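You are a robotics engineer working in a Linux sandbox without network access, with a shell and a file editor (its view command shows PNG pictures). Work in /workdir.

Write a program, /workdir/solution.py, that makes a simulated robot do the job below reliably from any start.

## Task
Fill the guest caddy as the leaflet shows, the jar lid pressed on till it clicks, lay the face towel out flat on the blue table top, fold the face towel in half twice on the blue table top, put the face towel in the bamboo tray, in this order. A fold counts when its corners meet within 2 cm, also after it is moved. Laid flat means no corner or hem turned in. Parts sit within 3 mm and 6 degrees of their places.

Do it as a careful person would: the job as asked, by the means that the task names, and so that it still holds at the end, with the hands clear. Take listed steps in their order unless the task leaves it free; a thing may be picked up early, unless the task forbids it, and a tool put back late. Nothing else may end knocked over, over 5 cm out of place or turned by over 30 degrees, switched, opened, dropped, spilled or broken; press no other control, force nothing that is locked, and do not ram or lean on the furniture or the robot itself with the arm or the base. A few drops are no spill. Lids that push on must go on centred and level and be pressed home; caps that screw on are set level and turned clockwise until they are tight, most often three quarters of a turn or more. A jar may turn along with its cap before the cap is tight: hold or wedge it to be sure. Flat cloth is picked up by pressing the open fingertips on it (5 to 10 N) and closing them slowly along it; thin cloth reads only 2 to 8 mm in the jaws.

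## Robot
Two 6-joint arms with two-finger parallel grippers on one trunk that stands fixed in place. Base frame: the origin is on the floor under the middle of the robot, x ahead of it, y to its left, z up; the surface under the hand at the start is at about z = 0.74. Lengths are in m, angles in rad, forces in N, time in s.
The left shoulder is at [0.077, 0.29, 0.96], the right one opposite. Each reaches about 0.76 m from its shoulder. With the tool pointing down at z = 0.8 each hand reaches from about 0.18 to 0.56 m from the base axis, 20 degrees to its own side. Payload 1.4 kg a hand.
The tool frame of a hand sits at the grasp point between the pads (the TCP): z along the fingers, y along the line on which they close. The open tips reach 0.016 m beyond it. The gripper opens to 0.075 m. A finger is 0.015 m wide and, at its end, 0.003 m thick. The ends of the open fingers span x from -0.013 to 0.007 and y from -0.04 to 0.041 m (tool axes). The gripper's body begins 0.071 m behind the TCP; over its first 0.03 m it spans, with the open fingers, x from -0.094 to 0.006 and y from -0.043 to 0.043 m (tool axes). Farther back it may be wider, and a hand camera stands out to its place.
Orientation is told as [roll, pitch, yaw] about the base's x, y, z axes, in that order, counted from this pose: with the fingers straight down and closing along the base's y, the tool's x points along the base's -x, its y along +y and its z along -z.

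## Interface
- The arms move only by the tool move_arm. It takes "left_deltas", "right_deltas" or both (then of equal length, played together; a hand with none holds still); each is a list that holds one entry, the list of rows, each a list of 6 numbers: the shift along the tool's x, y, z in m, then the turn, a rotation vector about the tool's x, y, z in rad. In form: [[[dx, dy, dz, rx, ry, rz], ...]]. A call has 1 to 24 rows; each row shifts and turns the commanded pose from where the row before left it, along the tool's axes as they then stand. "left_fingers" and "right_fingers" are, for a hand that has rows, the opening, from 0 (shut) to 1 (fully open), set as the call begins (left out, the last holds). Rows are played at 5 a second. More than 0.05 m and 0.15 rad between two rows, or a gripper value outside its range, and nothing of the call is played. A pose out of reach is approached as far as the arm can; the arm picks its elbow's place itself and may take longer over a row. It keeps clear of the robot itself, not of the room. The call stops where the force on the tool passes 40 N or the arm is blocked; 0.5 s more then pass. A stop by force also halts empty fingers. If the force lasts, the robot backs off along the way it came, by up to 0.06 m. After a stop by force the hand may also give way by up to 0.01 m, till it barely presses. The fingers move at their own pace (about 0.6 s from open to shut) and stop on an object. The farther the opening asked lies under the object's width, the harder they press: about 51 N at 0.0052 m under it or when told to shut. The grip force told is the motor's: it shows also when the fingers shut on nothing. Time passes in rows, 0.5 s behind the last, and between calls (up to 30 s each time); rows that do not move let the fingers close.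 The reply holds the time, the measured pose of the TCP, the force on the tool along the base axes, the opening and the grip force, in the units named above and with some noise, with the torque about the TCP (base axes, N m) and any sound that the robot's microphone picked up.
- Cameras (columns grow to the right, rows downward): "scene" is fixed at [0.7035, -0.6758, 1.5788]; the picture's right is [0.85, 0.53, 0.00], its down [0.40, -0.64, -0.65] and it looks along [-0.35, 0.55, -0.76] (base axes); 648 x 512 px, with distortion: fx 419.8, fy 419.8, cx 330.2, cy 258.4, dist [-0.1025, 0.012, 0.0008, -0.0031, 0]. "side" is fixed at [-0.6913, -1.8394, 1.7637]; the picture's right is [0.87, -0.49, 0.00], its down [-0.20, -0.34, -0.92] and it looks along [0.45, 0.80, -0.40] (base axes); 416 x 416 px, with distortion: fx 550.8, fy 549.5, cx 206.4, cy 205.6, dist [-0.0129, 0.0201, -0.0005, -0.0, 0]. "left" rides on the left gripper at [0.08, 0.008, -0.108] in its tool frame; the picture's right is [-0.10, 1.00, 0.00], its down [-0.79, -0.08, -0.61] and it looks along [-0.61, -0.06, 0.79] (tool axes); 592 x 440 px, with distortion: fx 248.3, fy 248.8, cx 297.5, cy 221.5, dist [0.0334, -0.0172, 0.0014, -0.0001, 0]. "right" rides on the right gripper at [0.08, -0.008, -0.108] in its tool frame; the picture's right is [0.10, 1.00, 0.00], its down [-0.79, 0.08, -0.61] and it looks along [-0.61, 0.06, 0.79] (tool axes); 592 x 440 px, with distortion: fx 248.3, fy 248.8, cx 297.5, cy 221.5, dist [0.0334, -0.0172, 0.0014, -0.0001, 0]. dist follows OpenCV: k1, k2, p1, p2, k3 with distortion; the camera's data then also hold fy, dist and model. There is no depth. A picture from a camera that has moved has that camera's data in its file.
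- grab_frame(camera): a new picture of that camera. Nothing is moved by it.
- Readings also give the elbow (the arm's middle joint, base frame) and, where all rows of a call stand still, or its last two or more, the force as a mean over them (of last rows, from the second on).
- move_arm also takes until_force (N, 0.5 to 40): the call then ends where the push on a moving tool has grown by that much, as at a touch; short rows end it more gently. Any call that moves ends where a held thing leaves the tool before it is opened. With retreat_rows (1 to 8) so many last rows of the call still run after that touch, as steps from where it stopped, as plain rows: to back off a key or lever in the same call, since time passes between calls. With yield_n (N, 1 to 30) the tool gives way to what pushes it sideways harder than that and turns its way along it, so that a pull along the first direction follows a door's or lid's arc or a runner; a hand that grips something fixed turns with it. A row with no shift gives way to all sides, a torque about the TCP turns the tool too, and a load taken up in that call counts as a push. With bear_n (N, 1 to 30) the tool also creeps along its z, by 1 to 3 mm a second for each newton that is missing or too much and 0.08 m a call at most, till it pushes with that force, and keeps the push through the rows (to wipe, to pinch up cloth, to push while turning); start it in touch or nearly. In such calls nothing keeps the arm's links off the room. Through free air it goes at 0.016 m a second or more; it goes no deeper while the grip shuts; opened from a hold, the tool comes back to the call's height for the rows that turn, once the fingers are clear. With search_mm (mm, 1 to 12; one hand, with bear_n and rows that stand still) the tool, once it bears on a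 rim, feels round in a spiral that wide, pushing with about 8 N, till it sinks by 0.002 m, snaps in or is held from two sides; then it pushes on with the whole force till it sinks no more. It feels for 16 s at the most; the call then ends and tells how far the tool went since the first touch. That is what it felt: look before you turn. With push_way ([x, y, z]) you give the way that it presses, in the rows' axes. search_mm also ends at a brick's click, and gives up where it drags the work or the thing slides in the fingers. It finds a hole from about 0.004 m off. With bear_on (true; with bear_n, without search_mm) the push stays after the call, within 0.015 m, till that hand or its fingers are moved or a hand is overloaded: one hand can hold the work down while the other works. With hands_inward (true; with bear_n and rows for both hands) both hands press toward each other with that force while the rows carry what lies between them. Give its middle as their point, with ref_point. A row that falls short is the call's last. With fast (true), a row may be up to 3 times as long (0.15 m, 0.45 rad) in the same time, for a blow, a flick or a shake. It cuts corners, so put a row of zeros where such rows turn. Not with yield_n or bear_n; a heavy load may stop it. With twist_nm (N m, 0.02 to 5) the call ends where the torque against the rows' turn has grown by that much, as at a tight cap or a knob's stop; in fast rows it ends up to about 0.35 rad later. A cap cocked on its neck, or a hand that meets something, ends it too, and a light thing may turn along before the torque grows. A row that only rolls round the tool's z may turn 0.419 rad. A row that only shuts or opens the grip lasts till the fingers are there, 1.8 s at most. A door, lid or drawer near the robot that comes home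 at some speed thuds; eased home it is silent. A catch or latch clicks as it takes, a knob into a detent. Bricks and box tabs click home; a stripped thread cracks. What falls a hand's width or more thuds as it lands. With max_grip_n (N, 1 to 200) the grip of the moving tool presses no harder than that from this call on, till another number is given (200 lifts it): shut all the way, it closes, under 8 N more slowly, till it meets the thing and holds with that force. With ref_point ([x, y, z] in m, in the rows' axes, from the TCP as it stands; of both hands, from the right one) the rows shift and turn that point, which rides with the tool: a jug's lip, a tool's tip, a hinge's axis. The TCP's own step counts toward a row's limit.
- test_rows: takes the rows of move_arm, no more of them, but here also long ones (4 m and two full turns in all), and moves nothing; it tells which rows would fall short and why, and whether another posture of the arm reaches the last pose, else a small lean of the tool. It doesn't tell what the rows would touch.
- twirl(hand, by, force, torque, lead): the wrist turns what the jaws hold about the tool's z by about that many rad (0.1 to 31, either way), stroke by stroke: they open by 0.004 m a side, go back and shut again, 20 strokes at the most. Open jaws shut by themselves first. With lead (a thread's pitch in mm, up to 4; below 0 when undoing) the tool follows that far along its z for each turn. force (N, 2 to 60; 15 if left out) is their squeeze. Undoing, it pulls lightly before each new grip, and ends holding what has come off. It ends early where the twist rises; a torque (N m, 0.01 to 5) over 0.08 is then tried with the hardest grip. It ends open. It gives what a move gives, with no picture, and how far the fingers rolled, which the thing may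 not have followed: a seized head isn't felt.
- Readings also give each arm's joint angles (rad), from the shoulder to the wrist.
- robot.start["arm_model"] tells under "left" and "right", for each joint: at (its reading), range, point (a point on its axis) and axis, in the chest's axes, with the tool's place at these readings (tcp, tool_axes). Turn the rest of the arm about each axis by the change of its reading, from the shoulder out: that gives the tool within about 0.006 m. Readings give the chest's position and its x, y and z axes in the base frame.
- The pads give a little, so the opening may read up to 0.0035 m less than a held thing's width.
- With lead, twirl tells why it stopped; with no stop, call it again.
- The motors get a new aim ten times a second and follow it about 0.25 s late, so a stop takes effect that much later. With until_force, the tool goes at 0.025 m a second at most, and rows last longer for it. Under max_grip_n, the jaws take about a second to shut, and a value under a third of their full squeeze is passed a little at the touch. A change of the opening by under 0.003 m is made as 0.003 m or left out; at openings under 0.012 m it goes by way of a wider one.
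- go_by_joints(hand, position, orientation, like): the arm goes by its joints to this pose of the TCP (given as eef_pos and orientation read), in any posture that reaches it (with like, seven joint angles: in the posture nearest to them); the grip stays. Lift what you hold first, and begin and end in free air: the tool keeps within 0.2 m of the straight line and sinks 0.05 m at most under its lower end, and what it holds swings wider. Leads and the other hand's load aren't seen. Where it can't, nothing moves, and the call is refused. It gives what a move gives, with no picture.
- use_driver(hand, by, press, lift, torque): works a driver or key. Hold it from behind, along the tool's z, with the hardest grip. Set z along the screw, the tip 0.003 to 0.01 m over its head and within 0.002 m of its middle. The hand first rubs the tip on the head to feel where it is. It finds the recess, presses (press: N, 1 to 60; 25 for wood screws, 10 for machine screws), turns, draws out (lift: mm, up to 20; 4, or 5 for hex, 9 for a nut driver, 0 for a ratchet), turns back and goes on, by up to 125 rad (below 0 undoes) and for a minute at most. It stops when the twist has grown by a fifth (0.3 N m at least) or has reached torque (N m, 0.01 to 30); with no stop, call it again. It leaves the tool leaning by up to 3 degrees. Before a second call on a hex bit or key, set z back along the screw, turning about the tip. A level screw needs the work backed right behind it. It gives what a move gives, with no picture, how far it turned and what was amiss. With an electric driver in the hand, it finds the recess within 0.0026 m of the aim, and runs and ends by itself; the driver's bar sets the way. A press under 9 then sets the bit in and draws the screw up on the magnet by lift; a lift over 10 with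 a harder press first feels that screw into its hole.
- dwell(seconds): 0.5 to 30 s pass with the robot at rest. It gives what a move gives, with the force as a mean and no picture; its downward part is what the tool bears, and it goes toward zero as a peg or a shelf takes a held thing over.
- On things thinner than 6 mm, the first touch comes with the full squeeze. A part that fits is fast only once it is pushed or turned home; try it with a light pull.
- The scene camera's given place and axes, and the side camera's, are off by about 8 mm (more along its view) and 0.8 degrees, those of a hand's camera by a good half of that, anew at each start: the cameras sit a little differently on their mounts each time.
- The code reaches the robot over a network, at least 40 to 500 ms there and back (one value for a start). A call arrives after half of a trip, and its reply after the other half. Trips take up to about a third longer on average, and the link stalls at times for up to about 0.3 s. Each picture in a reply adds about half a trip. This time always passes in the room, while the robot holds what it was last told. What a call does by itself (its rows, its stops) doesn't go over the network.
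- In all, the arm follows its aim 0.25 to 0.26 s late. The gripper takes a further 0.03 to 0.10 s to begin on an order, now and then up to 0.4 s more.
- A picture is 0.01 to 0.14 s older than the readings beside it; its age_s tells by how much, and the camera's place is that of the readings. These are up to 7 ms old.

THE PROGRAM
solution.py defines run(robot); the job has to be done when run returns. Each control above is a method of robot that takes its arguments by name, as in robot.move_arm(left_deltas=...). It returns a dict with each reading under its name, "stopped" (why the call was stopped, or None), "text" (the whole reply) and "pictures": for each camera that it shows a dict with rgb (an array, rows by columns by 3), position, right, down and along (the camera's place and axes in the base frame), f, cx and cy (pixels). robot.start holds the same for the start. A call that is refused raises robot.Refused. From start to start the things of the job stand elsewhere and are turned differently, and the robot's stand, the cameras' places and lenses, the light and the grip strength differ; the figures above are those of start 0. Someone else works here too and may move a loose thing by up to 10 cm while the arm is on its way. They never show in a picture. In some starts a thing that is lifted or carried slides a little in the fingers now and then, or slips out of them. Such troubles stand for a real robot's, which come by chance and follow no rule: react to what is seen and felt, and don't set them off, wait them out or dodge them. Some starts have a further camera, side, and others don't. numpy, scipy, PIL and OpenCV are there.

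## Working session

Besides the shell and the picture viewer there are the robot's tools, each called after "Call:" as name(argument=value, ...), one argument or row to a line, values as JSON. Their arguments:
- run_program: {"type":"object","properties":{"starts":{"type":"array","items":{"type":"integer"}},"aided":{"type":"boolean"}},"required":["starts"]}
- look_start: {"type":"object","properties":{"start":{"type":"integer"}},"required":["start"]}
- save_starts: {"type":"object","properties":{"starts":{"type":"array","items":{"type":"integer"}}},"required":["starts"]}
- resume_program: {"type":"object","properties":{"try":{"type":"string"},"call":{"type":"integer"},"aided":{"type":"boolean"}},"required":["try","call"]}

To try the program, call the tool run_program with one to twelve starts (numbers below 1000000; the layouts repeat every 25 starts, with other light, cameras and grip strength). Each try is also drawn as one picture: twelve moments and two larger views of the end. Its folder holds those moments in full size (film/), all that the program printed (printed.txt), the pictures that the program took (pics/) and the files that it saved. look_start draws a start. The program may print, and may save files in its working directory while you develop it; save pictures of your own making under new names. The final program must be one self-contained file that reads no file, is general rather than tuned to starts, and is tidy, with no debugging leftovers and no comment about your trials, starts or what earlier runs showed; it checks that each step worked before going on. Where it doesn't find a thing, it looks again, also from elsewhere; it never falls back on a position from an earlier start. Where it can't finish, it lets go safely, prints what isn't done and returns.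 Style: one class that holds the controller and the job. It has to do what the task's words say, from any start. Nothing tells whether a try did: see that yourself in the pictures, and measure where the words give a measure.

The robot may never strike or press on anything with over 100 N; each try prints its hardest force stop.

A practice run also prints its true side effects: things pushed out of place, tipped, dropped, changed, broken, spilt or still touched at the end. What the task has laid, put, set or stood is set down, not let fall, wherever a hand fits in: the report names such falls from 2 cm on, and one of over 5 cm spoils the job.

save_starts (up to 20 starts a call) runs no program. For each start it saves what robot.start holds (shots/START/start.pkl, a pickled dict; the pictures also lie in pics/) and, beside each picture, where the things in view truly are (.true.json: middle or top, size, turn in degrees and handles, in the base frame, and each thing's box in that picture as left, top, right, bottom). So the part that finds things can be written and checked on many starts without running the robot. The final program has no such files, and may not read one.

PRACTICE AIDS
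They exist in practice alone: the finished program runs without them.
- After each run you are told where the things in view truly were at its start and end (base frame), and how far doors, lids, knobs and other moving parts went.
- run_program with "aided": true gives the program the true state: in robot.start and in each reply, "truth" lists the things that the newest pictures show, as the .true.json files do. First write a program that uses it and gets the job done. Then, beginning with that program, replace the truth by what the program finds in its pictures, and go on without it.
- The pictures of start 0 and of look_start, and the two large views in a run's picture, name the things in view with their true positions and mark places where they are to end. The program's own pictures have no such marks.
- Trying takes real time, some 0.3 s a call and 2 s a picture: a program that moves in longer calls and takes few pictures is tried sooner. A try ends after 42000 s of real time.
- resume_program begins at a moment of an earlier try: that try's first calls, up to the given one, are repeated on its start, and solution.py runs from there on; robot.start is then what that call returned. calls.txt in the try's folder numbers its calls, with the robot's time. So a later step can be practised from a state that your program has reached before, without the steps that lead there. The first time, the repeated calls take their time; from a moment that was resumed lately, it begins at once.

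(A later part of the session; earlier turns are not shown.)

```bash
mkdir -p /workdir/dev/cs; cd /workdir/dev/cs; cat > cs.py <<'E'
# my own toy model of a towel and two grippers, for studying folds
import numpy as np, mujoco, time, copy, cv2
from scipy.spatial.transform import Rotation as Ro
N=np.linalg.norm; UP=np.array([0,0,1.]); DOWN=np.diag([-1.,1,-1])
CUTS=[(0.016,0.009,0.003),(0.008,0.014,0.0045),(-0.004,0.026,0.007),(-0.014,0.037,0.011),(-0.024,0.048,0.015),(-0.045,0.075,0.035)]
def im(v): return np.round(np.asarray(v)*1000).astype(int).tolist()
def S(v): return str(im(v)).replace(' ','')
def at(xy,z): return np.array([xy[0],xy[1],z])
def xml(n=15,r=.003,mass=.035,young=3e4,thick=.002,dt=.002,fc=.8,ft=.8,ff=1.2,ref=.005,eq=.004,damp=.0,solver='Newton',it=20,cone='pyramidal',imp=1,tray=(0,-.3),poisson=0,e2='bend'):
    meshes=''; 
    for s,nm in((1,'p'),(-1,'m')):
        for k,cuts in enumerate((CUTS[:4],CUTS[3:])):
            v=[(x,s*y,z-.016) for z,f,t in cuts for x in(-f,.006) for y in(0,t)]
            meshes+='<mesh name="%s%d" vertex="%s"/>'%(nm,k,' '.join('%g'%a for p in v for a in p))
    hands='';act='';eqs=''
    for h,y in(('l',.3),('r',-.3)):
        fing=''.join(f'''<body gravcomp="1"><joint name="{h}{nm}" type="slide" axis="0 {s} 0" range="0 .0375" damping="30" armature=".3" solreflimit=".004 1"/><inertial pos="0 0 0" mass=".05" diaginertia="1e-5 1e-5 1e-5"/>
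          <geom name="{h}{nm}0" type="mesh" mesh="{nm}0" class="f"/><geom name="{h}{nm}1" type="mesh" mesh="{nm}1" class="f"/></body>''' for s,nm in((1,'p'),(-1,'m')))
        hands+=f'''<body name="{h}" gravcomp="1"><inertial pos="0 0 0" mass="1" diaginertia=".01 .01 .01"/>
          <joint name="{h}x" type="slide" axis="1 0 0" damping="70"/><joint name="{h}y" type="slide" axis="0 1 0" damping="70"/><joint name="{h}z" type="slide" axis="0 0 1" damping="45"/>
          <joint name="{h}a" axis="0 0 1" damping="1"/><joint name="{h}c" axis="1 0 0" damping="1"/><joint name="{h}b" axis="0 -1 0" damping="1"/>
          <body name="{h}t" euler="0 180 0" gravcomp="1"><inertial pos="0 0 0" mass=".01" diaginertia="1e-5 1e-5 1e-5"/>{fing}</body></body>'''
        act+=''.join(f'<position joint="{h}{j}" kp="{k}"/>' for j,k in zip('xyzabc',(1200,1200,500,20,20,20)))+f'<position joint="{h}p" kp="15000" forcerange="-60 60"/>'
        eqs+=f'<joint joint1="{h}p" joint2="{h}m" solref=".004 1"/>'
    tx,ty=tray
    tr=f'<geom type="box" size=".105 .105 .0025" pos="{tx} {ty} .0025" friction="{ft}"/>'+''.join(f'<geom type="box" size="{a} {b} .011" pos="{tx+x} {ty+y} .011" friction="{ft}"/>' for a,b,x,y in((.0025,.105,.1025,0),(.0025,.105,-.1025,0),(.105,.0025,0,.1025),(.105,.0025,0,-.1025)))
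    return f'''<mujoco><size memory="64M"/><option timestep="{dt}" integrator="implicitfast" solver="{solver}" iterations="{it}" tolerance="1e-6" cone="{cone}" impratio="{imp}" jacobian="sparse"/>
    <default><geom solref="{ref} 1" priority="1"/><default class="f"><geom friction="{ff}" priority="2" contype="2" conaffinity="1"/></default></default><asset>{meshes}</asset>
    <worldbody><geom type="plane" size="2 2 .1" friction="{ft}"/>{tr}{hands}
    <flexcomp name="t" type="grid" count="{n} {n} 1" spacing="{.294/(n-1)} {.294/(n-1)} .02" dim="2" radius="{r}" mass="{mass}" pos="0 0 {r}">
      <contact selfcollide="auto" internal="false" condim="3" friction="{fc}" solref="{ref} 1" priority="0"/><edge equality="true" solref="{eq} 1" damping="{damp}"/>
      <elasticity young="{young}" poisson="{poisson}" thickness="{thick}" elastic2d="{e2}"/></flexcomp>
    </worldbody><equality>{eqs}</equality><actuator>{act}</actuator></mujoco>'''
class Sim:
    def __init__(s,**k):
        s.m=mujoco.MjModel.from_xml_string(xml(**k)); s.d=mujoco.MjData(s.m); s.n=k.get('n',15); s.shots=[]
        s.cmd={'l':np.array([0,.4,.3,0,0,0,.04]),'r':np.array([0,-.4,.3,0,0,0,.04])}
        s.adr={h:[s.m.joint(h+j).qposadr[0] for j in 'xyzabcpm'] for h in 'lr'}
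        s.m.dof_damping[16:]=k.get('air',2e-4)
        for h in 'lr': s.jump(h,s.cmd[h][:3],(0,0,0),.04)
    def jump(s,h,p,att,o):
        s.cmd[h]=np.r_[p,att,o]; s.d.qpos[s.adr[h]]=np.r_[p,att,o/2,o/2]; s.d.qvel[s.adr[h]]=0; s.set(s.cmd); mujoco.mj_forward(s.m,s.d)
    def set(s,c): s.d.ctrl[:]=np.r_[c['l']*[1,1,1,1,1,1,.5],c['r']*[1,1,1,1,1,1,.5]]
    def wait(s,t): mujoco.mj_step(s.m,s.d,int(t/s.m.opt.timestep))
    def go(s,goals,t=None,v=.07):
        g={h:np.array([s.cmd[h][i] if x is None else x for i,x in enumerate(goals.get(h,s.cmd[h]))],float) for h in 'lr'}
        t=t or max(.1,*(max(N((g[h]-s.cmd[h])[:3])/v,N((g[h]-s.cmd[h])[3:6])/.6,abs((g[h]-s.cmd[h])[6])/.075) for h in 'lr')); k=max(1,int(t/.01))
        for i in range(1,k+1): s.set({h:s.cmd[h]+i/k*(g[h]-s.cmd[h]) for h in 'lr'}); s.wait(.01)
        s.cmd=g
    def carry(s,lines,atts=None,v=.07):
        L={h:np.array([s.cmd[h][:3],*l]) for h,l in lines.items()}; a0={h:s.cmd[h][3:6].copy() for h in L}; atts=atts or a0
        run=np.cumsum(np.max([N(np.diff(l,axis=0),axis=1) for l in L.values()],0))
        for i,x in enumerate(run): s.go({h:[*L[h][i+1],*(a0[h]+x/run[-1]*(np.array(atts[h])-a0[h])),None] for h in L},v=v)
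    def grip(s,o,rest=.3): s.go({h:[None]*6+[x if x else -.004] for h,x in o.items()}); s.wait(rest)
    def tip(s,h): return s.d.qpos[s.adr[h][:3]].copy()
    def jaws(s,h): return s.d.qpos[s.adr[h][6:]].sum()
    @property
    def V(s): return s.d.flexvert_xpos.reshape(s.n,s.n,3).copy()
    def put(s,V):
        s.d.qpos[16:]=(V.reshape(-1,3)-s.m.body_pos[s.m.flex_vertbodyid]).ravel(); s.d.qvel[:]=0; mujoco.mj_forward(s.m,s.d)
    def away(s):
        s.jump('l',(0,.5,.3),(0,0,0),.04); s.jump('r',(0,-.5,.3),(0,0,0),.04)
    def corners(s): V=s.V; return np.array([V[0,0],V[-1,0],V[-1,-1],V[0,-1]])   # BR TR TL BL when the near hem ends below
    def shot(s,tag='',mid=None,sc=1100):
        V=s.V; mid=V.mean((0,1)) if mid is None else np.array(mid); col=[]
        F=[(s.d.geom_xpos[g]+s.m.mesh_vert[s.m.mesh_vertadr[s.m.geom_dataid[g]]:][:s.m.mesh_vertnum[s.m.geom_dataid[g]]]@s.d.geom_xmat[g].reshape(3,3).T) for g in range(s.m.ngeom) if s.m.geom_type[g]==7]
        for A,H,off in(([[0,-1,0],[-1,0,0]],330,None),([[0,-1,0],[0,0,-1]],200,190),([[1,0,0],[0,0,-1]],200,190)):
            A=np.array(A,float); img=np.full((H,380,3),255,np.uint8); o=mid*[1,1,0]
            P=lambda p:np.round(((p-o)@A.T*sc+[190,off or H/2])*4).astype(np.int32)
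            for f in F: cv2.fillConvexPoly(img,cv2.convexHull(P(f)),(190,190,190),16,2)
            h=s.n//2
            for i in range(s.n):
                for l,c in((V[i,:h+1],(i>h,0)),(V[i,h:],(i>h,1)),(V[:h+1,i],(0,i>h)),(V[h:,i],(1,i>h))):
                    cv2.polylines(img,[P(l)],False,{(0,0):(200,0,0),(1,0):(0,160,0),(1,1):(0,140,255),(0,1):(0,0,220)}[c],1,16,2)
            for p,c in zip(s.corners(),((200,0,0),(0,160,0),(0,140,255),(0,0,220))): cv2.circle(img,tuple(P(p).tolist()),14,c,-1,16,2)
            if off: img[off]=0
            img[-1]=img[:,-1]=128; col.append(img)
        cv2.putText(col[0],tag,(4,14),0,.45,(0,0,0)); s.shots.append(np.vstack(col))
    def save(s,name='/workdir/view/cs.png',per=5):
        sh=s.shots+[s.shots[0]*0]*(-len(s.shots)%per if len(s.shots)>per else 0)
        cv2.imwrite(name,np.vstack([np.hstack(sh[i:i+per]) for i in range(0,len(sh),per)])); s.shots=[]
E
cat > t1.py <<'E'
from cs import *
import sys
k=eval('dict(%s)'%(sys.argv[1] if len(sys.argv)>1 else ''))
s=Sim(**k); t=time.time(); s.wait(.3); print('rest',time.time()-t,s.d.ncon,S(s.corners()))
SD={'l':1,'r':-1}
for h in 'lr': s.jump(h,(0.002,SD[h]*.122,.03),(-SD[h]*np.pi/2,.3,0),.04)
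s.go({h:[None,None,-.008]+[None]*4 for h in 'lr'}); s.wait(.3); s.shot('down')
s.grip({'l':0,'r':0}); s.shot('shut'); print([s.jaws(h) for h in 'lr'],time.time()-t,s.d.time)
def along(*st): return {h:[(x-.1,SD[h]*.122,z) for x,z in st] for h in 'lr'}
def lean(r): return {h:(-SD[h]*np.pi/2,.3,SD[h]*r) for h in 'lr'}
s.carry(along((.1,.06),(.1,.15),(.235,.165)),lean(.2)); s.wait(.6); s.shot('hang')
s.carry(along((.225,.15),(.155,.118),(.118,.1)),lean(.55)); s.carry(along((.058,.045),(.03,.024),(.005,.016)),lean(.7)); s.shot('laid')
s.grip({'l':.03,'r':.03}); s.carry({h:[s.tip(h)+[-.025*a,SD[h]*.012*a,z] for a,z in((.45,.003),(1,.015),(1.3,.06))] for h in 'lr'}); s.wait(.5); s.shot('free')
print(S(s.corners()),time.time()-t,s.d.time,s.d.ncon); s.save()
E
timeout 550 python t1.py
```

```text
rest 0.35051894187927246 50 [[-147,-147,3],[147,-147,3],[147,147,3],[-147,147,3]]
[np.float64(-0.0001439132262197456), np.float64(-0.00014392917078640262)] 3.4362480640411377 2.019999999999999
[[-150,-148,3],[143,-146,3],[142,148,3],[-152,146,3]] 16.31450581550598 13.110000000001047 50
```

```bash
cd /workdir/dev/cs; (timeout 280 python t1.py "ff=2,ft=.5" ; cp /workdir/view/cs.png /workdir/view/cs_a.png) ; timeout 280 python t1.py "ff=2,ft=.5,young=3e3,cone='elliptic',imp=5"
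```

```text
rest 0.42034387588500977 50 [[-147,-147,3],[147,-147,3],[147,147,3],[-147,147,3]]
[np.float64(-0.00014394634513380667), np.float64(-0.00014394175649638195)] 3.9253997802734375 2.019999999999999
[[-153,-148,3],[141,-145,3],[138,148,3],[-155,146,3]] 18.785524606704712 13.110000000001047 50
rest 1.3960685729980469 50 [[-147,-147,2],[147,-147,3],[147,147,3],[-147,147,3]]
[np.float64(-0.0001438085564289061), np.float64(-0.000143599832710754)] 14.493705987930298 2.019999999999999
[[-151,-149,0],[142,-145,3],[138,149,3],[-156,144,3]] 69.45807647705078 13.110000000001047 50
```

View /workdir/view/cs_a.png

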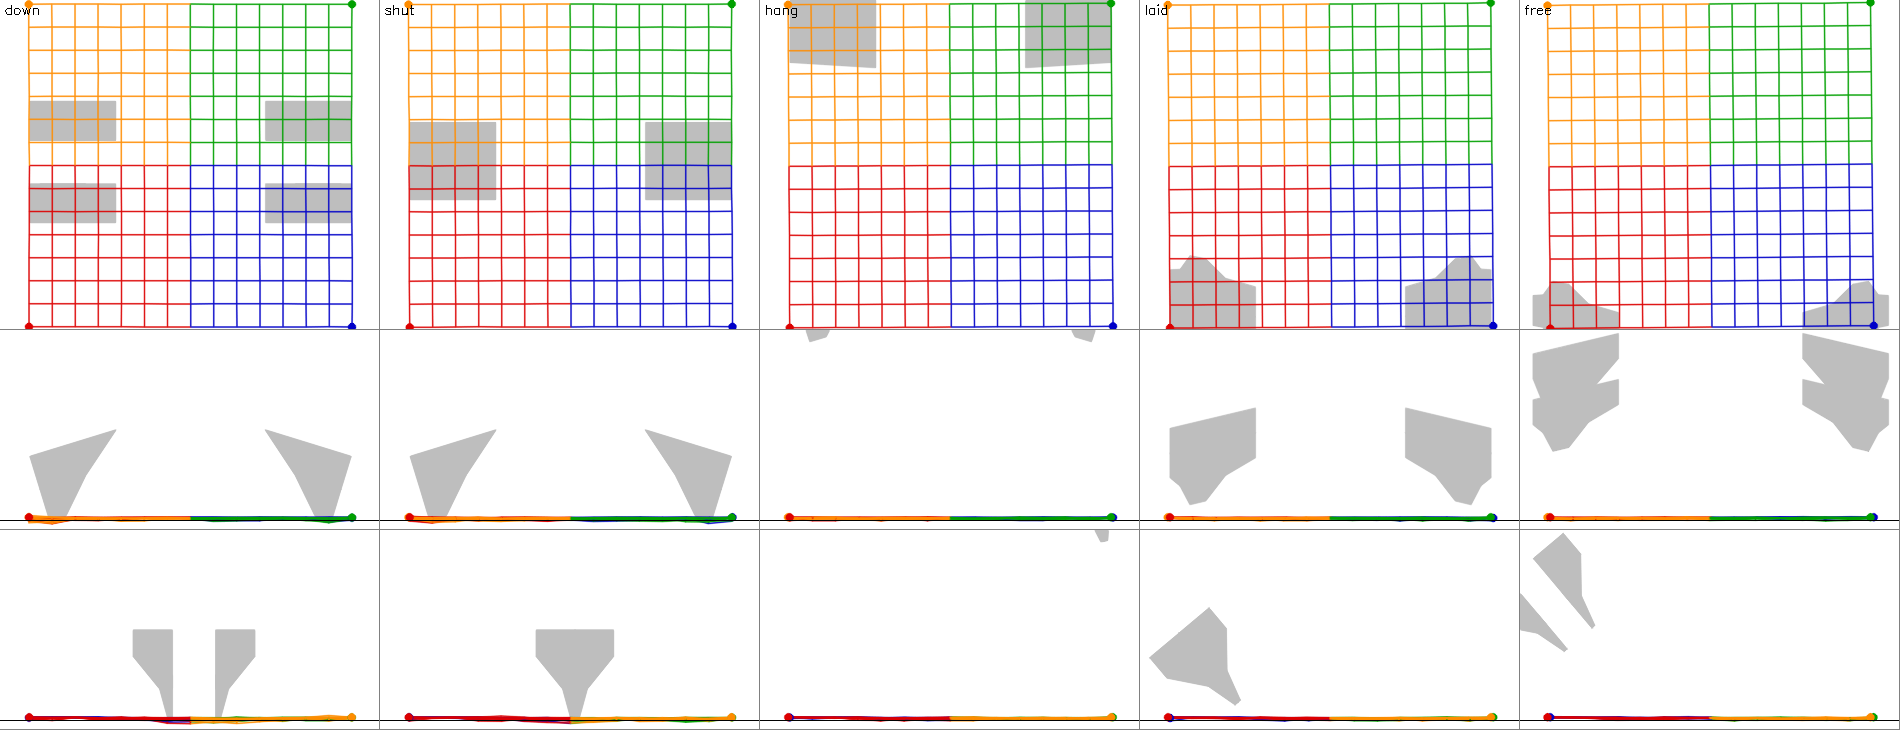

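```bash
cd /workdir/dev/cs; python - <<'E'
s=open('cs.py').read()
s=s.replace("e2='bend'):","e2='bend',si='.99 .9995 .001',sc='.9 .95 .001',se='.95 .999 .001',air=2e-4):")
s=s.replace('<geom solref="{ref} 1" priority="1"/>','<geom solref="{ref} 1" solimp="{si}" priority="1"/>')
s=s.replace('solref="{ref} 1" priority="0"/><edge equality="true" solref="{eq} 1"','solref="{ref} 1" solimp="{sc}" priority="0"/><edge equality="true" solimp="{se}" solref="{eq} 1"')
open('cs.py','w').write(s)
E
(timeout 280 python t1.py "ff=1.5,ft=.6" ; cp /workdir/view/cs.png /workdir/view/cs_a.png) ; timeout 280 python t1.py "ff=1.5,ft=.6,solver='CG',it=50"
```

```text
rest 0.5492298603057861 50 [[-147,-147,3],[147,-147,3],[147,147,3],[-147,147,3]]
[np.float64(-0.0001437972159651539), np.float64(-0.0001439382986224353)] 5.392400026321411 2.019999999999999
[[-153,-147,3],[141,-144,3],[138,149,3],[-156,147,3]] 27.207826852798462 13.110000000001047 50WARNING: Nan, Inf or huge value in QACC at DOF 490. The simulation is unstable. Time = 0.0600.

WARNING: Nan, Inf or huge value in QVEL at DOF 13. The simulation is unstable. Time = 0.0360.

WARNING: Nan, Inf or huge value in QACC at DOF 233. The simulation is unstable. Time = 0.0420.

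WARNING: Nan, Inf or huge value in QVEL at DOF 5. The simulation is unstable. Time = 0.0380.

WARNING: Nan, Inf or huge value in QACC at DOF 233. The simulation is unstable. Time = 0.0380.
```

View /workdir/view/cs_a.png

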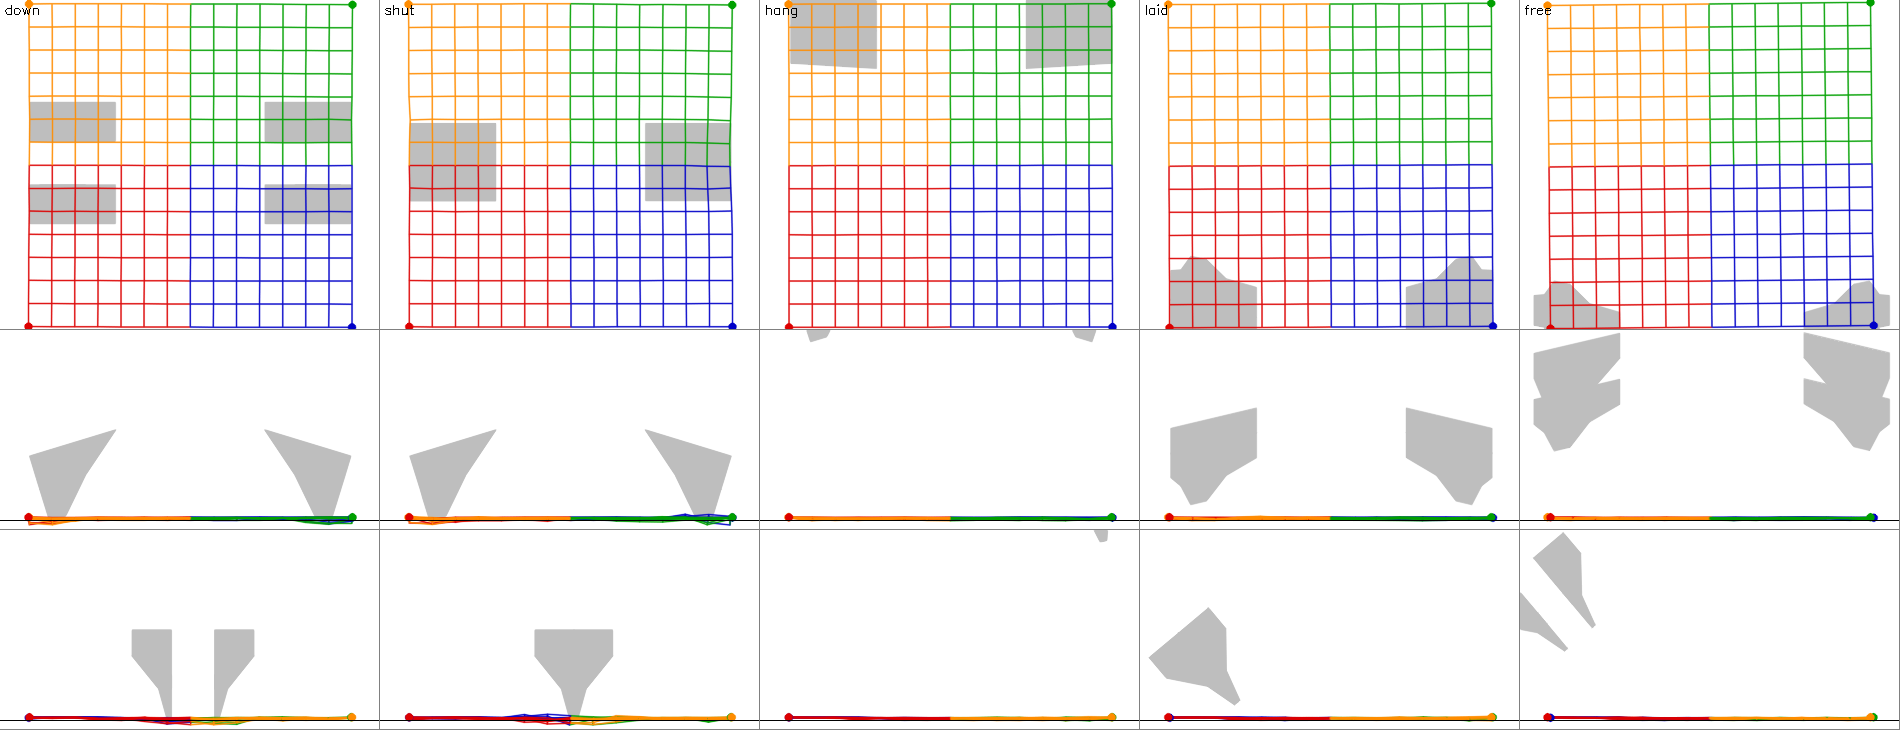

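```bash
cd /workdir/dev/cs; python - <<'E'
s=open('cs.py').read()
s=s.replace("s.m=mujoco.MjModel.from_xml_string(xml(**k));","""sp=mujoco.MjSpec.from_string(xml(**k))
        for b in sp.bodies:
            if b.name.startswith('t_'): b.add_geom(size=[k.get('r',.003),0,0],contype=0,conaffinity=4,priority=0,mass=0)
        s.m=sp.compile();""")
s=s.replace('solimp="{si}" priority="1"/>','solimp="{si}" priority="1" contype="4" conaffinity="2"/>').replace('contype="2" conaffinity="1"','contype="2" conaffinity="1"')
s=s.replace('<contact selfcollide','<contact contype="1" conaffinity="1" selfcollide')
open('cs.py','w').write(s)
E
timeout 120 python t1.py "ff=1.5,ft=.6"
```

```text
rest 0.25339460372924805 225 [[-147,-147,3],[147,-147,3],[147,147,3],[-147,147,3]]
[np.float64(-0.00014406428857451946), np.float64(-0.0001443495738392817)] 5.7316741943359375 2.019999999999999
[[-150,-147,3],[144,-148,3],[146,146,3],[-149,147,3]] 15.268992900848389 13.12000000000105 225
```

View /workdir/view/cs.png

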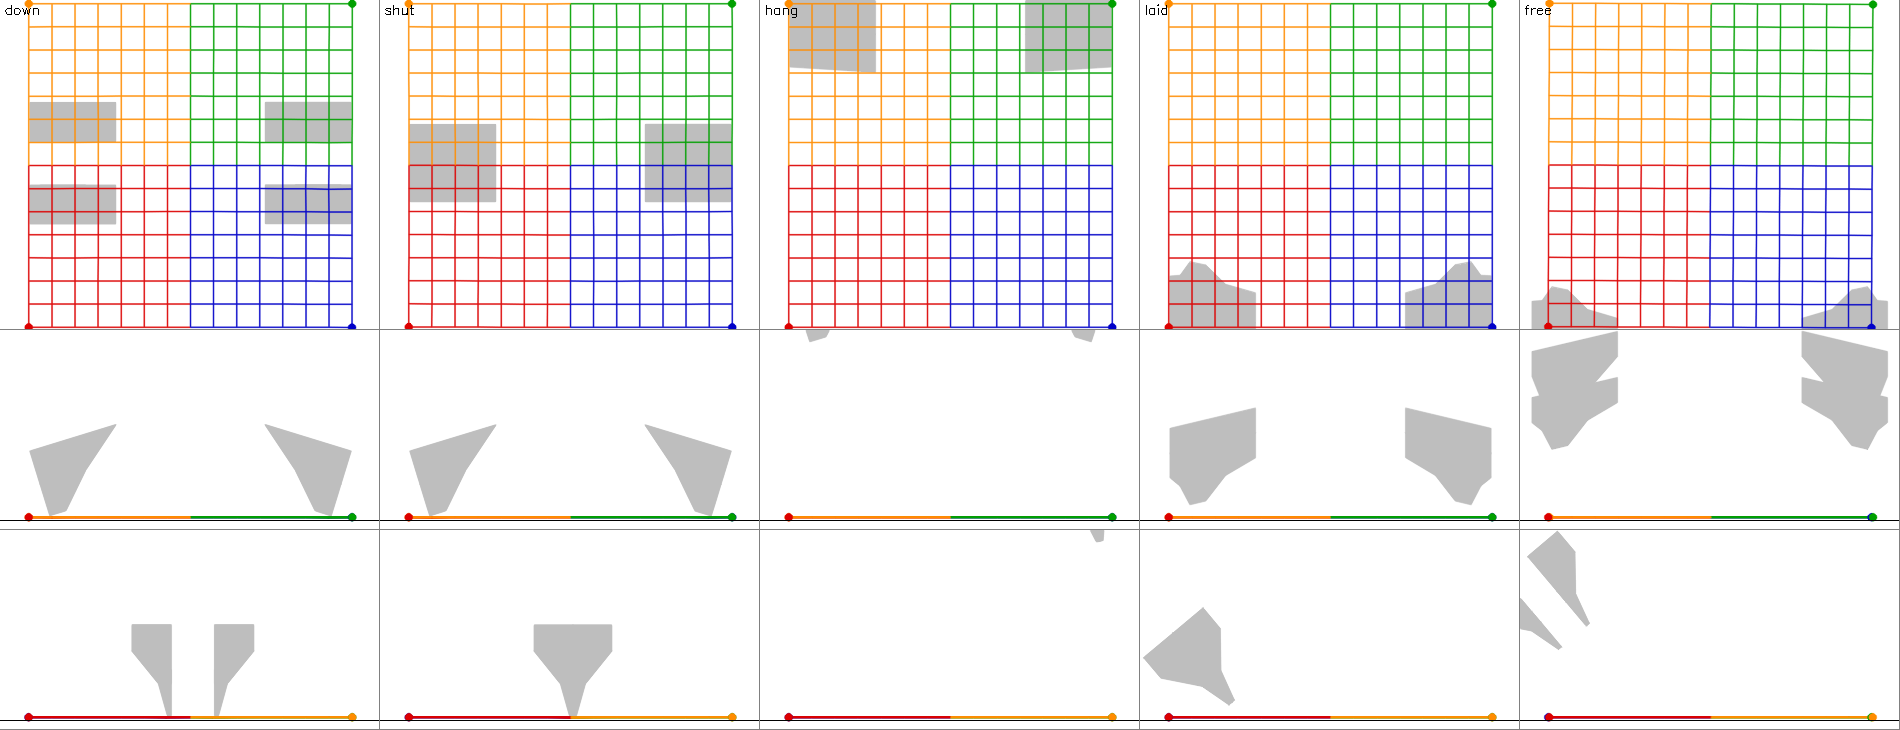

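```bash
cd /workdir; for r in 058 059 060 061 062 063 064 065 066 067 068 069 070 071 072 073; do d=$(ls -d runs/${r}_*); echo "== $r"; python - "$d" <<'E'
import sys,re
s=open(sys.argv[1]+'/solution.py').read()
m=re.search(r"DO\s*=\s*'''(.*?)'''",s,re.S)
print((m[1] if m else '-').replace('\n',' ; ')[:420])
E
grep -E "\] (start|free|f2|tray|flip|turn\S*) +w " $d/log.txt | sed 's/, /,/g; s/ tip.*//; s/  */ /g' | cut -c1-110 | head -8; done
```

```text
== 058
-
[90 0] start w 24 f [0,-3,7,8] o [0,-2,-19,5] z [3,9,25,25]
[99 177] free w 25 f [5,3,15,12] o [-20,-22,-38,-14] z [3,9,23,25]
[108 186] free w 18 f [13,10,23,19] o [-40,-42,-51,-33] z [3,9,30,25]
[116 193] free w 11 f [17,15,25,23] o [-47,-46,-51,-44] z [3,8,35,27]
[123 199] free w 9 f [17,16,24,23] o [-47,-47,-51,-45] z [3,8,36,27]
== 059
-
[90 0] start w 24 f [0,-3,7,8] o [0,-2,-19,5] z [3,9,25,25]
[99 179] free w 14 f [6,4,18,13] o [-45,-45,-49,-44] z [3,9,34,30]
[110 190] free w 16 f [20,18,32,25] o [-31,-32,-38,-24] z [3,9,30,21]
== 060
-
[90 0] start w 24 f [0,-3,7,8] o [0,-2,-19,5] z [3,9,25,25]
== 061
global MISMATCH ; MISMATCH=1.0 ; SPLIT[0]=[(0,2),(2,4),(4,7),(7,8),(8,None)] ; _m=GuestCaddyJob.mismatch ; def m(J,*a,_m=_m): ;     r=_m(J,*a); log("MISMATCH",im(r)); stack(J,"seen"); return r ; GuestCaddyJob.mismatch=m ; GuestCaddyJob.lift_folded=functools.partialmethod(GuestCaddyJob.lift_folded,opening=.056,roll=.27,depth=.036) ; p=J.put_in_tray(q,None) ; AX[:]=[0,1],[1,0]; ORDER[1]=J.things["tray"].p[:2]-.1; stack
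[90 0] start w 24 f [0,-3,7,8] o [0,-2,-19,5] z [3,9,25,25]
[125 212] tray w 63 f [4,43,48,49] o [62,33,17,24] z [11,8,16,24]
== 062
with suppress(Trouble): by_near(J,q,.06,.43,.04) ; q=again(J,q) ; by_near(J,q,.056,.33,.036,into=J.things["tray"].p[:2]) ; J.see_towel(J.things["tray"].p[:2]+.17*SQUARE,STORED.level)
[90 0] start w 24 f [0,-3,7,8] o [0,-2,-19,5] z [3,9,25,25]
== 063
m=q.mean(0); J.stroke(q,[at(m,TABLE+FIRM),at(m+[.115,.02],TABLE+FIRM)]); stack(J,"slid") ; q=again(J,q+[.11,.02]) ; with suppress(Trouble): by_near(J,q,.06,.43,.04) ; q=again(J,q) ; by_near(J,q,.056,.33,.036,into=J.things["tray"].p[:2]) ; J.see_towel(J.things["tray"].p[:2]+.17*SQUARE,STORED.level)
[90 0] start w 24 f [0,-3,7,8] o [0,-2,-19,5] z [3,9,25,25]
[111 201] free w 30 f [-104,-111,-103,-96] o [21,22,10,39] z [3,9,20,24]
[130 234] free w 31 f [-101,-106,-90,-84] o [-224,-226,-242,-212] z [8,14,26,29]
== 064
m=q.mean(0); J.stroke(q,[at(m,TABLE+FIRM),at(m+[.115,.02],TABLE+FIRM)]); stack(J,"slid") ; q=again(J,q+[.11,.02]) ; with suppress(Trouble): by_near(J,q,.06,.43,.04) ; q=again(J,q) ; by_near(J,q,.056,.33,.036,into=J.things["tray"].p[:2]) ; J.see_towel(J.things["tray"].p[:2]+.17*SQUARE,STORED.level)
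[90 0] start w 24 f [0,-3,7,8] o [0,-2,-19,5] z [3,9,25,25]
[111 202] free w 32 f [-102,-108,-101,-98] o [21,23,11,43] z [3,8,20,25]
[129 232] free w 39 f [-97,-107,-90,-84] o [-219,-217,-233,-194] z [8,14,24,30]
== 065
global MISMATCH ; _m=GuestCaddyJob.free_corner ; def m(J,*a,_m=_m): ;     r=_m(J,*a); log("GAP",im(r[1]),im(norm(r[1])),"corner",im(r[0])); stack(J,"seen"); return r ; GuestCaddyJob.free_corner=m ; _s=GuestCaddyJob.stroke ; def s(J,*a,_s=_s): ;     _s(J,*a); stack(J,"stroked") ; GuestCaddyJob.stroke=s ; AX[:]=[-1,0],[0,1] ; MISMATCH=1.0 ; p=J.put_in_tray(q,None) ; MISMATCH=.012 ; ORDER[1]=J.things["tray"].p[:2]+[.1,-
[90 0] start w 24 f [0,-3,7,8] o [0,-2,-19,5] z [3,9,25,25]
== 066
back(J,q,*staged(J,q,[(.07,.19),(.045,.31),(.028,.52),(0,.52)]))
[90 0] start w 24 f [0,-3,7,8] o [0,-2,-19,5] z [3,9,25,25]
[113 195] free w 24 f [0,8,18,20] o [-53,-54,-61,-40] z [31,85,108,121]
== 067
left=leftwards(q) ; staged(J,q,[(.07,.19),(.045,.31),(.028,.52)],pics=False) ; release(J,-left,.055,.02) ; q=again(J,q) ; release(J,carry4(J,q,*staged(J,q,[(.07,.19),(.045,.31),(.028,.52),(0,.52)],pics=False),.045),.055,.022) ; q=again(J,q) ; release(J,carry4(J,q,*staged(J,q,[(.06,.22),(.035,.39),(0,.45)],pics=False),.038,into=J.things["tray"].p[:2]),.05,.027)
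[90 0] start w 24 f [0,-3,7,8] o [0,-2,-19,5] z [3,9,25,25]
[106 184] free w 23 f [3,-1,8,6] o [5,5,-9,13] z [3,8,16,25]
[133 215] free w 21 f [9,7,13,13] o [-5,-7,-18,3] z [3,9,9,27]
[159 252] free w 21 f [49,44,51,45] o [30,22,11,31] z [8,13,13,31]
== 068
_m=GuestCaddyJob.free_corner ; def m(J,*a,_m=_m): ;     r=_m(J,*a); log("GAP",im(r[1]),im(norm(r[1])),"corner",im(r[0])); stack(J,"seen"); shot(J); return r ; GuestCaddyJob.free_corner=m ; _s=GuestCaddyJob.stroke ; def s(J,*a,_s=_s): ;     log("stroke",im(a[2:])); _s(J,*a); stack(J,"stroked") ; GuestCaddyJob.stroke=s ; for k in range(3): ;     p=J.even_out(q,QUARTER,.0135+.0015*k) ;     if p is None: break ;     q=ag
[90 0] start w 24 f [0,-3,7,8] o [0,-2,-19,5] z [3,9,25,25]
[156 258] tray w 23 f [29,28,29,25] o [33,37,22,45] z [8,14,29,35]
== 069
pull(J,q,.03,.012,.02,0.0) ; q=half_again(J,q) ; p=J.fold_again(q,None); stack(J,"f2"); shot(J) ; q=again(J,p) ; corner,gap=J.free_corner(q,QUARTER.level); log("GAP",im(gap)); shot(J) ; p=J.put_in_tray(q,None); shot(J) ; AX[:]=[0,1],[1,0]; ORDER[1]=J.things["tray"].p[:2]-.1; stack(J,"tray") ; q=quadrangle(J.see_towel(p,STORED.level)).corners; shot(J) ; corner,gap=J.free_corner(np.roll(q,1,0),STORED.level); log("GAP",
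[107 185] f2 w 26 f [-3,-6,-4,3] o [-1,-2,-27,-2] z [3,8,16,37]
[142 233] tray w 23 f [48,43,42,33] o [46,40,24,42] z [8,12,20,36]
== 070
for a in ((.045,.012,.02,0.0,6.0),(.045,.03,.035,0.008,4.0),(.055,.012,.02,0.0,3.0)): ;     log("PULL",a); pull(J,q,*a); q=half_again(J,q)
== 071
for a in ((.042,.03,.06,0.0,6.0),(.042,.02,.048,0.0,6.0),(.042,.04,.06,0.012,6.0,.025)): ;     log("PULL",a); pull(J,q,*a); q=half_again(J,q)
== 072
p=J.fold_again(q,None); stack(J,"f2"); shot(J) ; q=again(J,p); log("GAP",im(J.layer_gap(q,QUARTER))); shot(J) ; STEP[:]="tray",0 ; p=J.turn_over(q,None); stack(J,"turned"); shot(J) ; q=again(J,p); shot(J); log("GAP",im(J.layer_gap(q,TURNED))); shot(J) ; p=J.put_in_tray(q,None); shot(J) ; ORDER[1]=J.things["tray"].p[:2]; AX[:]=[-1,0],[0,1]; stack(J,"tray") ; q=quadrangle(J.see_towel(p,STORED.level)).corners; shot(J) ;
[90 165] f2 w 22 f [-2,-5,-1,2] o [2,1,9,22] z [4,10,17,25]
== 073
p=J.fold_again(q,None); stack(J,"f2"); shot(J) ; q=again(J,p); log("GAP",im(J.layer_gap(q,QUARTER))); shot(J) ; STEP[:]="tray",0 ; p=J.turn_over(q,None); stack(J,"turned"); shot(J) ; q=again(J,p); shot(J); log("GAP",im(J.layer_gap(q,TURNED))); shot(J) ; p=J.put_in_tray(q,None); shot(J) ; ORDER[1]=J.things["tray"].p[:2]; AX[:]=[-1,0],[0,1]; stack(J,"tray") ; q=quadrangle(J.see_towel(p,STORED.level)).corners; shot(J) ;
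[90 165] f2 w 23 f [-2,-5,6,4] o [3,1,11,23] z [3,9,30,30]
[115 197] turned w 31 f [-4,-6,3,1] o [144,161,174,167] z [21,21,10,3]
[147 238] tray w 20 f [-74,-72,-69,-61] o [48,62,67,57] z [26,25,21,8]
```

```bash
cd /workdir; cat > dev/g6.py <<'E'
# second fold, phase by phase: f of the left corners
import re,glob,ast,sys,numpy as np
N=np.linalg.norm; ROWS=[]
def I(v): return str(np.round(v).astype(int).tolist()).replace(' ','')
for d in sorted(sum((glob.glob('/workdir/runs/%s_start*'%r) for r in sys.argv[1:]),[])):
    s=d.split('start')[-1]; c=None; o=None; r={}
    for l in open(d+'/log.txt'):
        m=re.match(r'\[(\d+) \d+\] (\S+) (\[\[.*?\]\]) open (\S+) .*wide (\d+) \[(.*?)\] (.*)',l)
        if 'STEP f1' in l:
            k=np.argsort(np.arctan2(*(c-c.mean(0))[:,1::-1].T)); o=np.roll(k,-np.argmin(c[k,:2]@[1,-1]))[[1,2,3,0]]
        if 'STEP f2' in l and o is not None:
            E=c[o]; u=(E[2]+E[3]-E[0]-E[1])[:2]; u/=N(u); A=np.array([[u[1],-u[0],0],[*u,0],[0,0,1]]); r=dict(E=E@A.T,near=[])
        if '] near right' in l and r: r['near'].append(np.array(ast.literal_eval(re.search(r'\[-?\d+, -?\d+\]',l)[0]))@A[:2,:2].T)
        if 'BITE' in l and r: r['pitch']=float(l.split()[-1])
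        if not m: continue
        c=np.array(ast.literal_eval(m[3]),float)
        if m[2].startswith('f2') and r:
            t=np.array(ast.literal_eval(m[7])); r[m[2][3:]]=(c[o]@A.T,t[-1]@A.T if len(t) else None)
            if m[2]=='f2.end':
                if 'c3' in r and int(m[5])<60 and r['c3'][1] is not None:
                    E=r['E']; f0=E[2:,0].max(); S,ts=r['s1']; C,tc=r['c3']; Z=r['end'][0]; g=E[:2,0].max()
                    print(s,'p%.2f'%r.get('pitch',9),'seenL',I(r['near'][-2][0]-f0),'seenR',I(r['near'][-1][0]-g),'tip0',I(ts[0]-f0),'scoop',I(S[2:,0]-E[2:,0]),'| tip1',I(tc[0]-g),'held',I(C[2:,0]-g-E[2:,0]+f0),'z',I(C[2:,2]-740),'end',I(Z[2:,0]-g-E[2:,0]+f0),
                          '|| o tip',I(tc[1]-E[0,1]),'held',I(C[2:,1]-E[0,1]),'end',I(Z[:,1]-E[0,1]),'z',I(Z[2:,2]-740))
                    ROWS.append([(S[2:,0]-E[2:,0]).mean(),tc[0]-g-ts[0]+f0,(C[2:,0]-g-E[2:,0]+f0).mean(),(Z[2:,0]-g-E[2:,0]+f0).mean()])
                r={}
R=np.array(ROWS); print(R.mean(0).round(1),R.std(0).round(1)); print(np.corrcoef(R.T).round(2))
E
python dev/g6.py 075; python dev/g6.py 056 057 | tail -28
```

```text
440 p0.60 seenL 11 seenR 12 tip0 -25 scoop [-2,-4] | tip1 -17 held [9,-3] z [44,48] end [17,12] || o tip 42 held [27,56] end [24,26,16,36] z [12,23]
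440 p0.45 seenL 8 seenR 12 tip0 -35 scoop [2,-7] | tip1 -28 held [14,-8] z [35,40] end [14,13] || o tip 16 held [1,33] end [-3,-5,-8,12] z [17,29]
447 p0.15 seenL 5 seenR 3 tip0 -45 scoop [-8,-12] | tip1 -48 held [-5,-16] z [27,30] end [-14,-4] || o tip 24 held [21,27] end [8,12,0,24] z [29,20]
453 p0.45 seenL 1 seenR 1 tip0 -48 scoop [-4,-16] | tip1 -47 held [0,-14] z [34,38] end [2,-2] || o tip 8 held [-6,13] end [-1,-8,-13,4] z [17,33]
456 p0.45 seenL 8 seenR 5 tip0 -38 scoop [-8,-13] | tip1 -39 held [-13,-9] z [40,30] end [-2,-7] || o tip -12 held [-10,-1] end [-7,-31,-34,-12] z [16,27]
456 p0.45 seenL -2 seenR 3 tip0 -51 scoop [-7,-11] | tip1 -45 held [5,3] z [29,25] end [11,7] || o tip 14 held [-4,10] end [0,-5,-9,13] z [13,14]
456 p0.45 seenL 10 seenR 4 tip0 -38 scoop [-3,-2] | tip1 -44 held [-10,-16] z [38,37] end [-3,-9] || o tip 17 held [18,34] end [-2,0,-21,20] z [19,20]
457 p0.00 seenL 1 seenR 1 tip0 -55 scoop [-13,-27] | tip1 -55 held [-7,-21] z [26,40] end [-5,1] || o tip 7 held [-10,13] end [-11,-10,-16,-3] z [17,25]
465 p0.60 seenL 10 seenR 11 tip0 -34 scoop [-2,-9] | tip1 -30 held [6,-8] z [41,39] end [9,6] || o tip 18 held [4,23] end [14,11,-6,11] z [10,23]
465 p0.60 seenL 21 seenR 13 tip0 -20 scoop [5,-4] | tip1 -28 held [-2,-15] z [43,40] end [-5,-5] || o tip 20 held [4,30] end [7,11,-13,14] z [9,25]
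476 p0.15 seenL -1 seenR 3 tip0 -55 scoop [-7,-12] | tip1 -47 held [-4,-10] z [34,48] end [9,10] || o tip 14 held [27,17] end [8,4,-17,4] z [22,19]
481 p0.45 seenL 6 seenR 6 tip0 -38 scoop [-1,-8] | tip1 -33 held [9,-17] z [34,40] end [9,9] || o tip 13 held [7,28] end [-9,-11,-6,7] z [22,27]
490 p0.60 seenL 8 seenR 10 tip0 -38 scoop [0,-8] | tip1 -34 held [6,-12] z [28,40] end [9,9] || o tip 21 held [6,32] end [6,5,2,18] z [15,27]
490 p0.60 seenL 12 seenR 4 tip0 -37 scoop [-4,-11] | tip1 -41 held [-9,-34] z [44,56] end [-2,-10] || o tip 11 held [-6,23] end [11,-2,-14,4] z [7,42]
490 p0.60 seenL 9 seenR 9 tip0 -36 scoop [3,-11] | tip1 -36 held [5,2] z [21,36] end [8,4] || o tip 9 held [-9,12] end [1,-7,-10,5] z [13,26]
501 p0.15 seenL 5 seenR 3 tip0 -46 scoop [-8,-21] | tip1 -46 held [-5,-10] z [35,32] end [-20,6] || o tip 21 held [-6,20] end [3,0,-38,16] z [3,14]
501 p0.00 seenL 1 seenR 3 tip0 -52 scoop [-6,-13] | tip1 -50 held [3,2] z [35,36] end [9,10] || o tip 18 held [5,18] end [-4,-5,-4,13] z [15,18]
501 p0.15 seenL 4 seenR -1 tip0 -48 scoop [1,-14] | tip1 -46 held [8,-12] z [38,48] end [11,0] || o tip 4 held [-8,19] end [-3,-15,-20,-5] z [12,32]
[-7.4  1.5 -5.2  3. ] [4.8 4.6 6.9 7.5]
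[[1.   0.   0.36 0.35]
 [0.   1.   0.68 0.88]
 [0.36 0.68 1.   0.81]
 [0.35 0.88 0.81 1.  ]]Traceback (most recent call last):
  File "/workdir/dev/g6.py", line 14, in <module>
    if 'BITE' in l and r: r['pitch']=float(l.split()[-1])
                                     ~~~~~^^^^^^^^^^^^^^^
ValueError: could not convert string to float: '134]'
```

```bash
cd /workdir; cat dev/g2.py | head -30; for r in 050 051 052 053 054 055 056 057; do grep -h VARIANT runs/${r}_*/log.txt | grep -E "fold_again" | cut -d' ' -f4- | sort | uniq -c | sort -rn | head -4 | cut -c1-170 | sed "s/^/$r/"; done; python dev/g2.py 054 055 2>&1 | cut -c1-170 | head -60
```

```text
# f2: offsets of the four corners at the end, inward positive, relative to BR
import re,glob,ast,sys,numpy as np
N=np.linalg.norm; R=[]
for d in sorted(sum((glob.glob('/workdir/runs/%s_start*'%r) for r in sys.argv[1:]),[])):
    s=d.split('/')[-1].replace('_start','_')[1:]; c=None; C=None; o=None
    for l in open(d+'/log.txt'):
        m=re.match(r'\[(\d+) \d+\] (\S+) (\[\[.*?\]\]) open (\S+) .*wide (\d+) \[(.*?)\] (.*)',l)
        if 'STEP f1' in l:
            k=np.argsort(np.arctan2(*(c-c.mean(0))[:,1::-1].T)); o=np.roll(k,-np.argmin(c[k,:2]@[1,-1]))[[1,2,3,0]]
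        if 'STEP f2' in l and o is not None:
            C=c[o]; u=C[2]+C[3]-C[0]-C[1]; u=u[:2]/N(u[:2]); A=np.array([[u[1],-u[0]],u]); j=None
        if m: c=np.array(ast.literal_eval(m[3]),float)
        if m and m[2]=='f2.s1': j=float(m[6].split(',')[1])
        if m and m[2]=='f2.end' and C is not None and int(m[5])<60:
            E=c[o]; L=(E[:,:2]-E[0,:2])@A.T; H=(C[:,:2]-C[0,:2])@A.T
            R.append((L[2,1],s,L,H,E[:,2]-740,j,int(m[5])))
for t,s,L,H,z,j,w in sorted(R,key=lambda r:r[0]):
    pre=H[1,1]+(H[3,1]-H[2,1])
    print('%-7s t %3d G %3d TR %3d | pre TR %3d BL-TL %3d | struct %3d | f %-14s z %-14s j %s w %d'%(s,t,L[3,1]-L[2,1],L[1,1],H[1,1],H[3,1]-H[2,1],L[3,1]-L[2,1]-L[1,1]+H[1,1]+(H[3,1]-H[2,1]),L[1:,0].round().astype(int).tolist(),z.astype(int).tolist(),j,w))
55_170  t -27 G  21 TR   1 | pre TR  -1 BL-TL   3 | struct  22 | f [7, 11, -7]    z [3, 7, 15, 34] j 4.1 w 29
55_251  t -26 G  28 TR   3 | pre TR   3 BL-TL  -1 | struct  27 | f [7, 13, 2]     z [3, 7, 16, 21] j 5.0 w 31
55_153  t -25 G  20 TR   3 | pre TR  -1 BL-TL  -5 | struct   9 | f [5, 1, -4]     z [3, 7, 3, 23]  j 4.4 w 29
55_281  t -23 G  30 TR   5 | pre TR   5 BL-TL  -4 | struct  25 | f [5, 8, 2]      z [3, 5, 3, 23]  j 3.5 w 31
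55_169  t -17 G  28 TR   9 | pre TR   6 BL-TL  -9 | struct  16 | f [7, 2, 14]     z [3, 12, 7, 17] j 6.8 w 31
55_240  t -12 G  25 TR   9 | pre TR   8 BL-TL  -4 | struct  19 | f [10, 11, 8]    z [3, 3, 3, 19]  j 4.1 w 26
55_251  t  -8 G  17 TR  -3 | pre TR  -2 BL-TL   2 | struct  20 | f [4, 13, 5]     z [3, 8, 11, 21] j 4.6 w 19
55_172  t  -4 G  19 TR   7 | pre TR   7 BL-TL  -8 | struct  11 | f [8, 8, 7]      z [3, 6, 12, 25] j 5.9 w 20
55_170  t   0 G  17 TR   7 | pre TR   7 BL-TL  -2 | struct  15 | f [9, 16, 11]    z [5, 4, 12, 25] j 4.4 w 21
55_276  t   0 G  19 TR   4 | pre TR   4 BL-TL  -2 | struct  17 | f [5, 0, -5]     z [6, 11, 16, 34] j 4.2 w 21
55_276  t   3 G  19 TR   8 | pre TR   8 BL-TL  -4 | struct  14 | f [9, 9, 11]     z [3, 4, 13, 24] j 4.0 w 25
```

```bash
cd /workdir; cat > dev/g7.py <<'E'
# pictures at mid arc of the second fold
import re,glob,sys,pickle,cv2,numpy as np
out=[]
for d in sorted(sum((glob.glob('/workdir/runs/%s_start*'%r) for r in sys.argv[1:]),[])):
    L=open(d+'/log.txt').read().split('\n'); P=None
    for i,l in enumerate(L):
        if '] f2.c2 ' in l:
            n=int(l[1:l.index(' ')]); P=P or pickle.load(open(d+'/log.pkl','rb'))['calls']
            p=P[n][2].get('pictures',{}).get('right')
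            if p is None: continue
            im=cv2.imdecode(p['rgb'],1)[...,::-1][130:350,190:430].copy(); im=cv2.resize(im,None,fx=1.3,fy=1.3)
            cv2.putText(im,'%s@%d'%(d[-3:],n),(3,14),0,.5,(255,255,255),1); out.append(im)
out=out[:18]; out+=[out[0]*0]*(-len(out)%6)
cv2.imwrite('/workdir/view/g7.png',np.vstack([np.hstack(out[i:i+6]) for i in range(0,len(out),6)]))
E
python dev/g7.py 075
```

```text
(no output)
```

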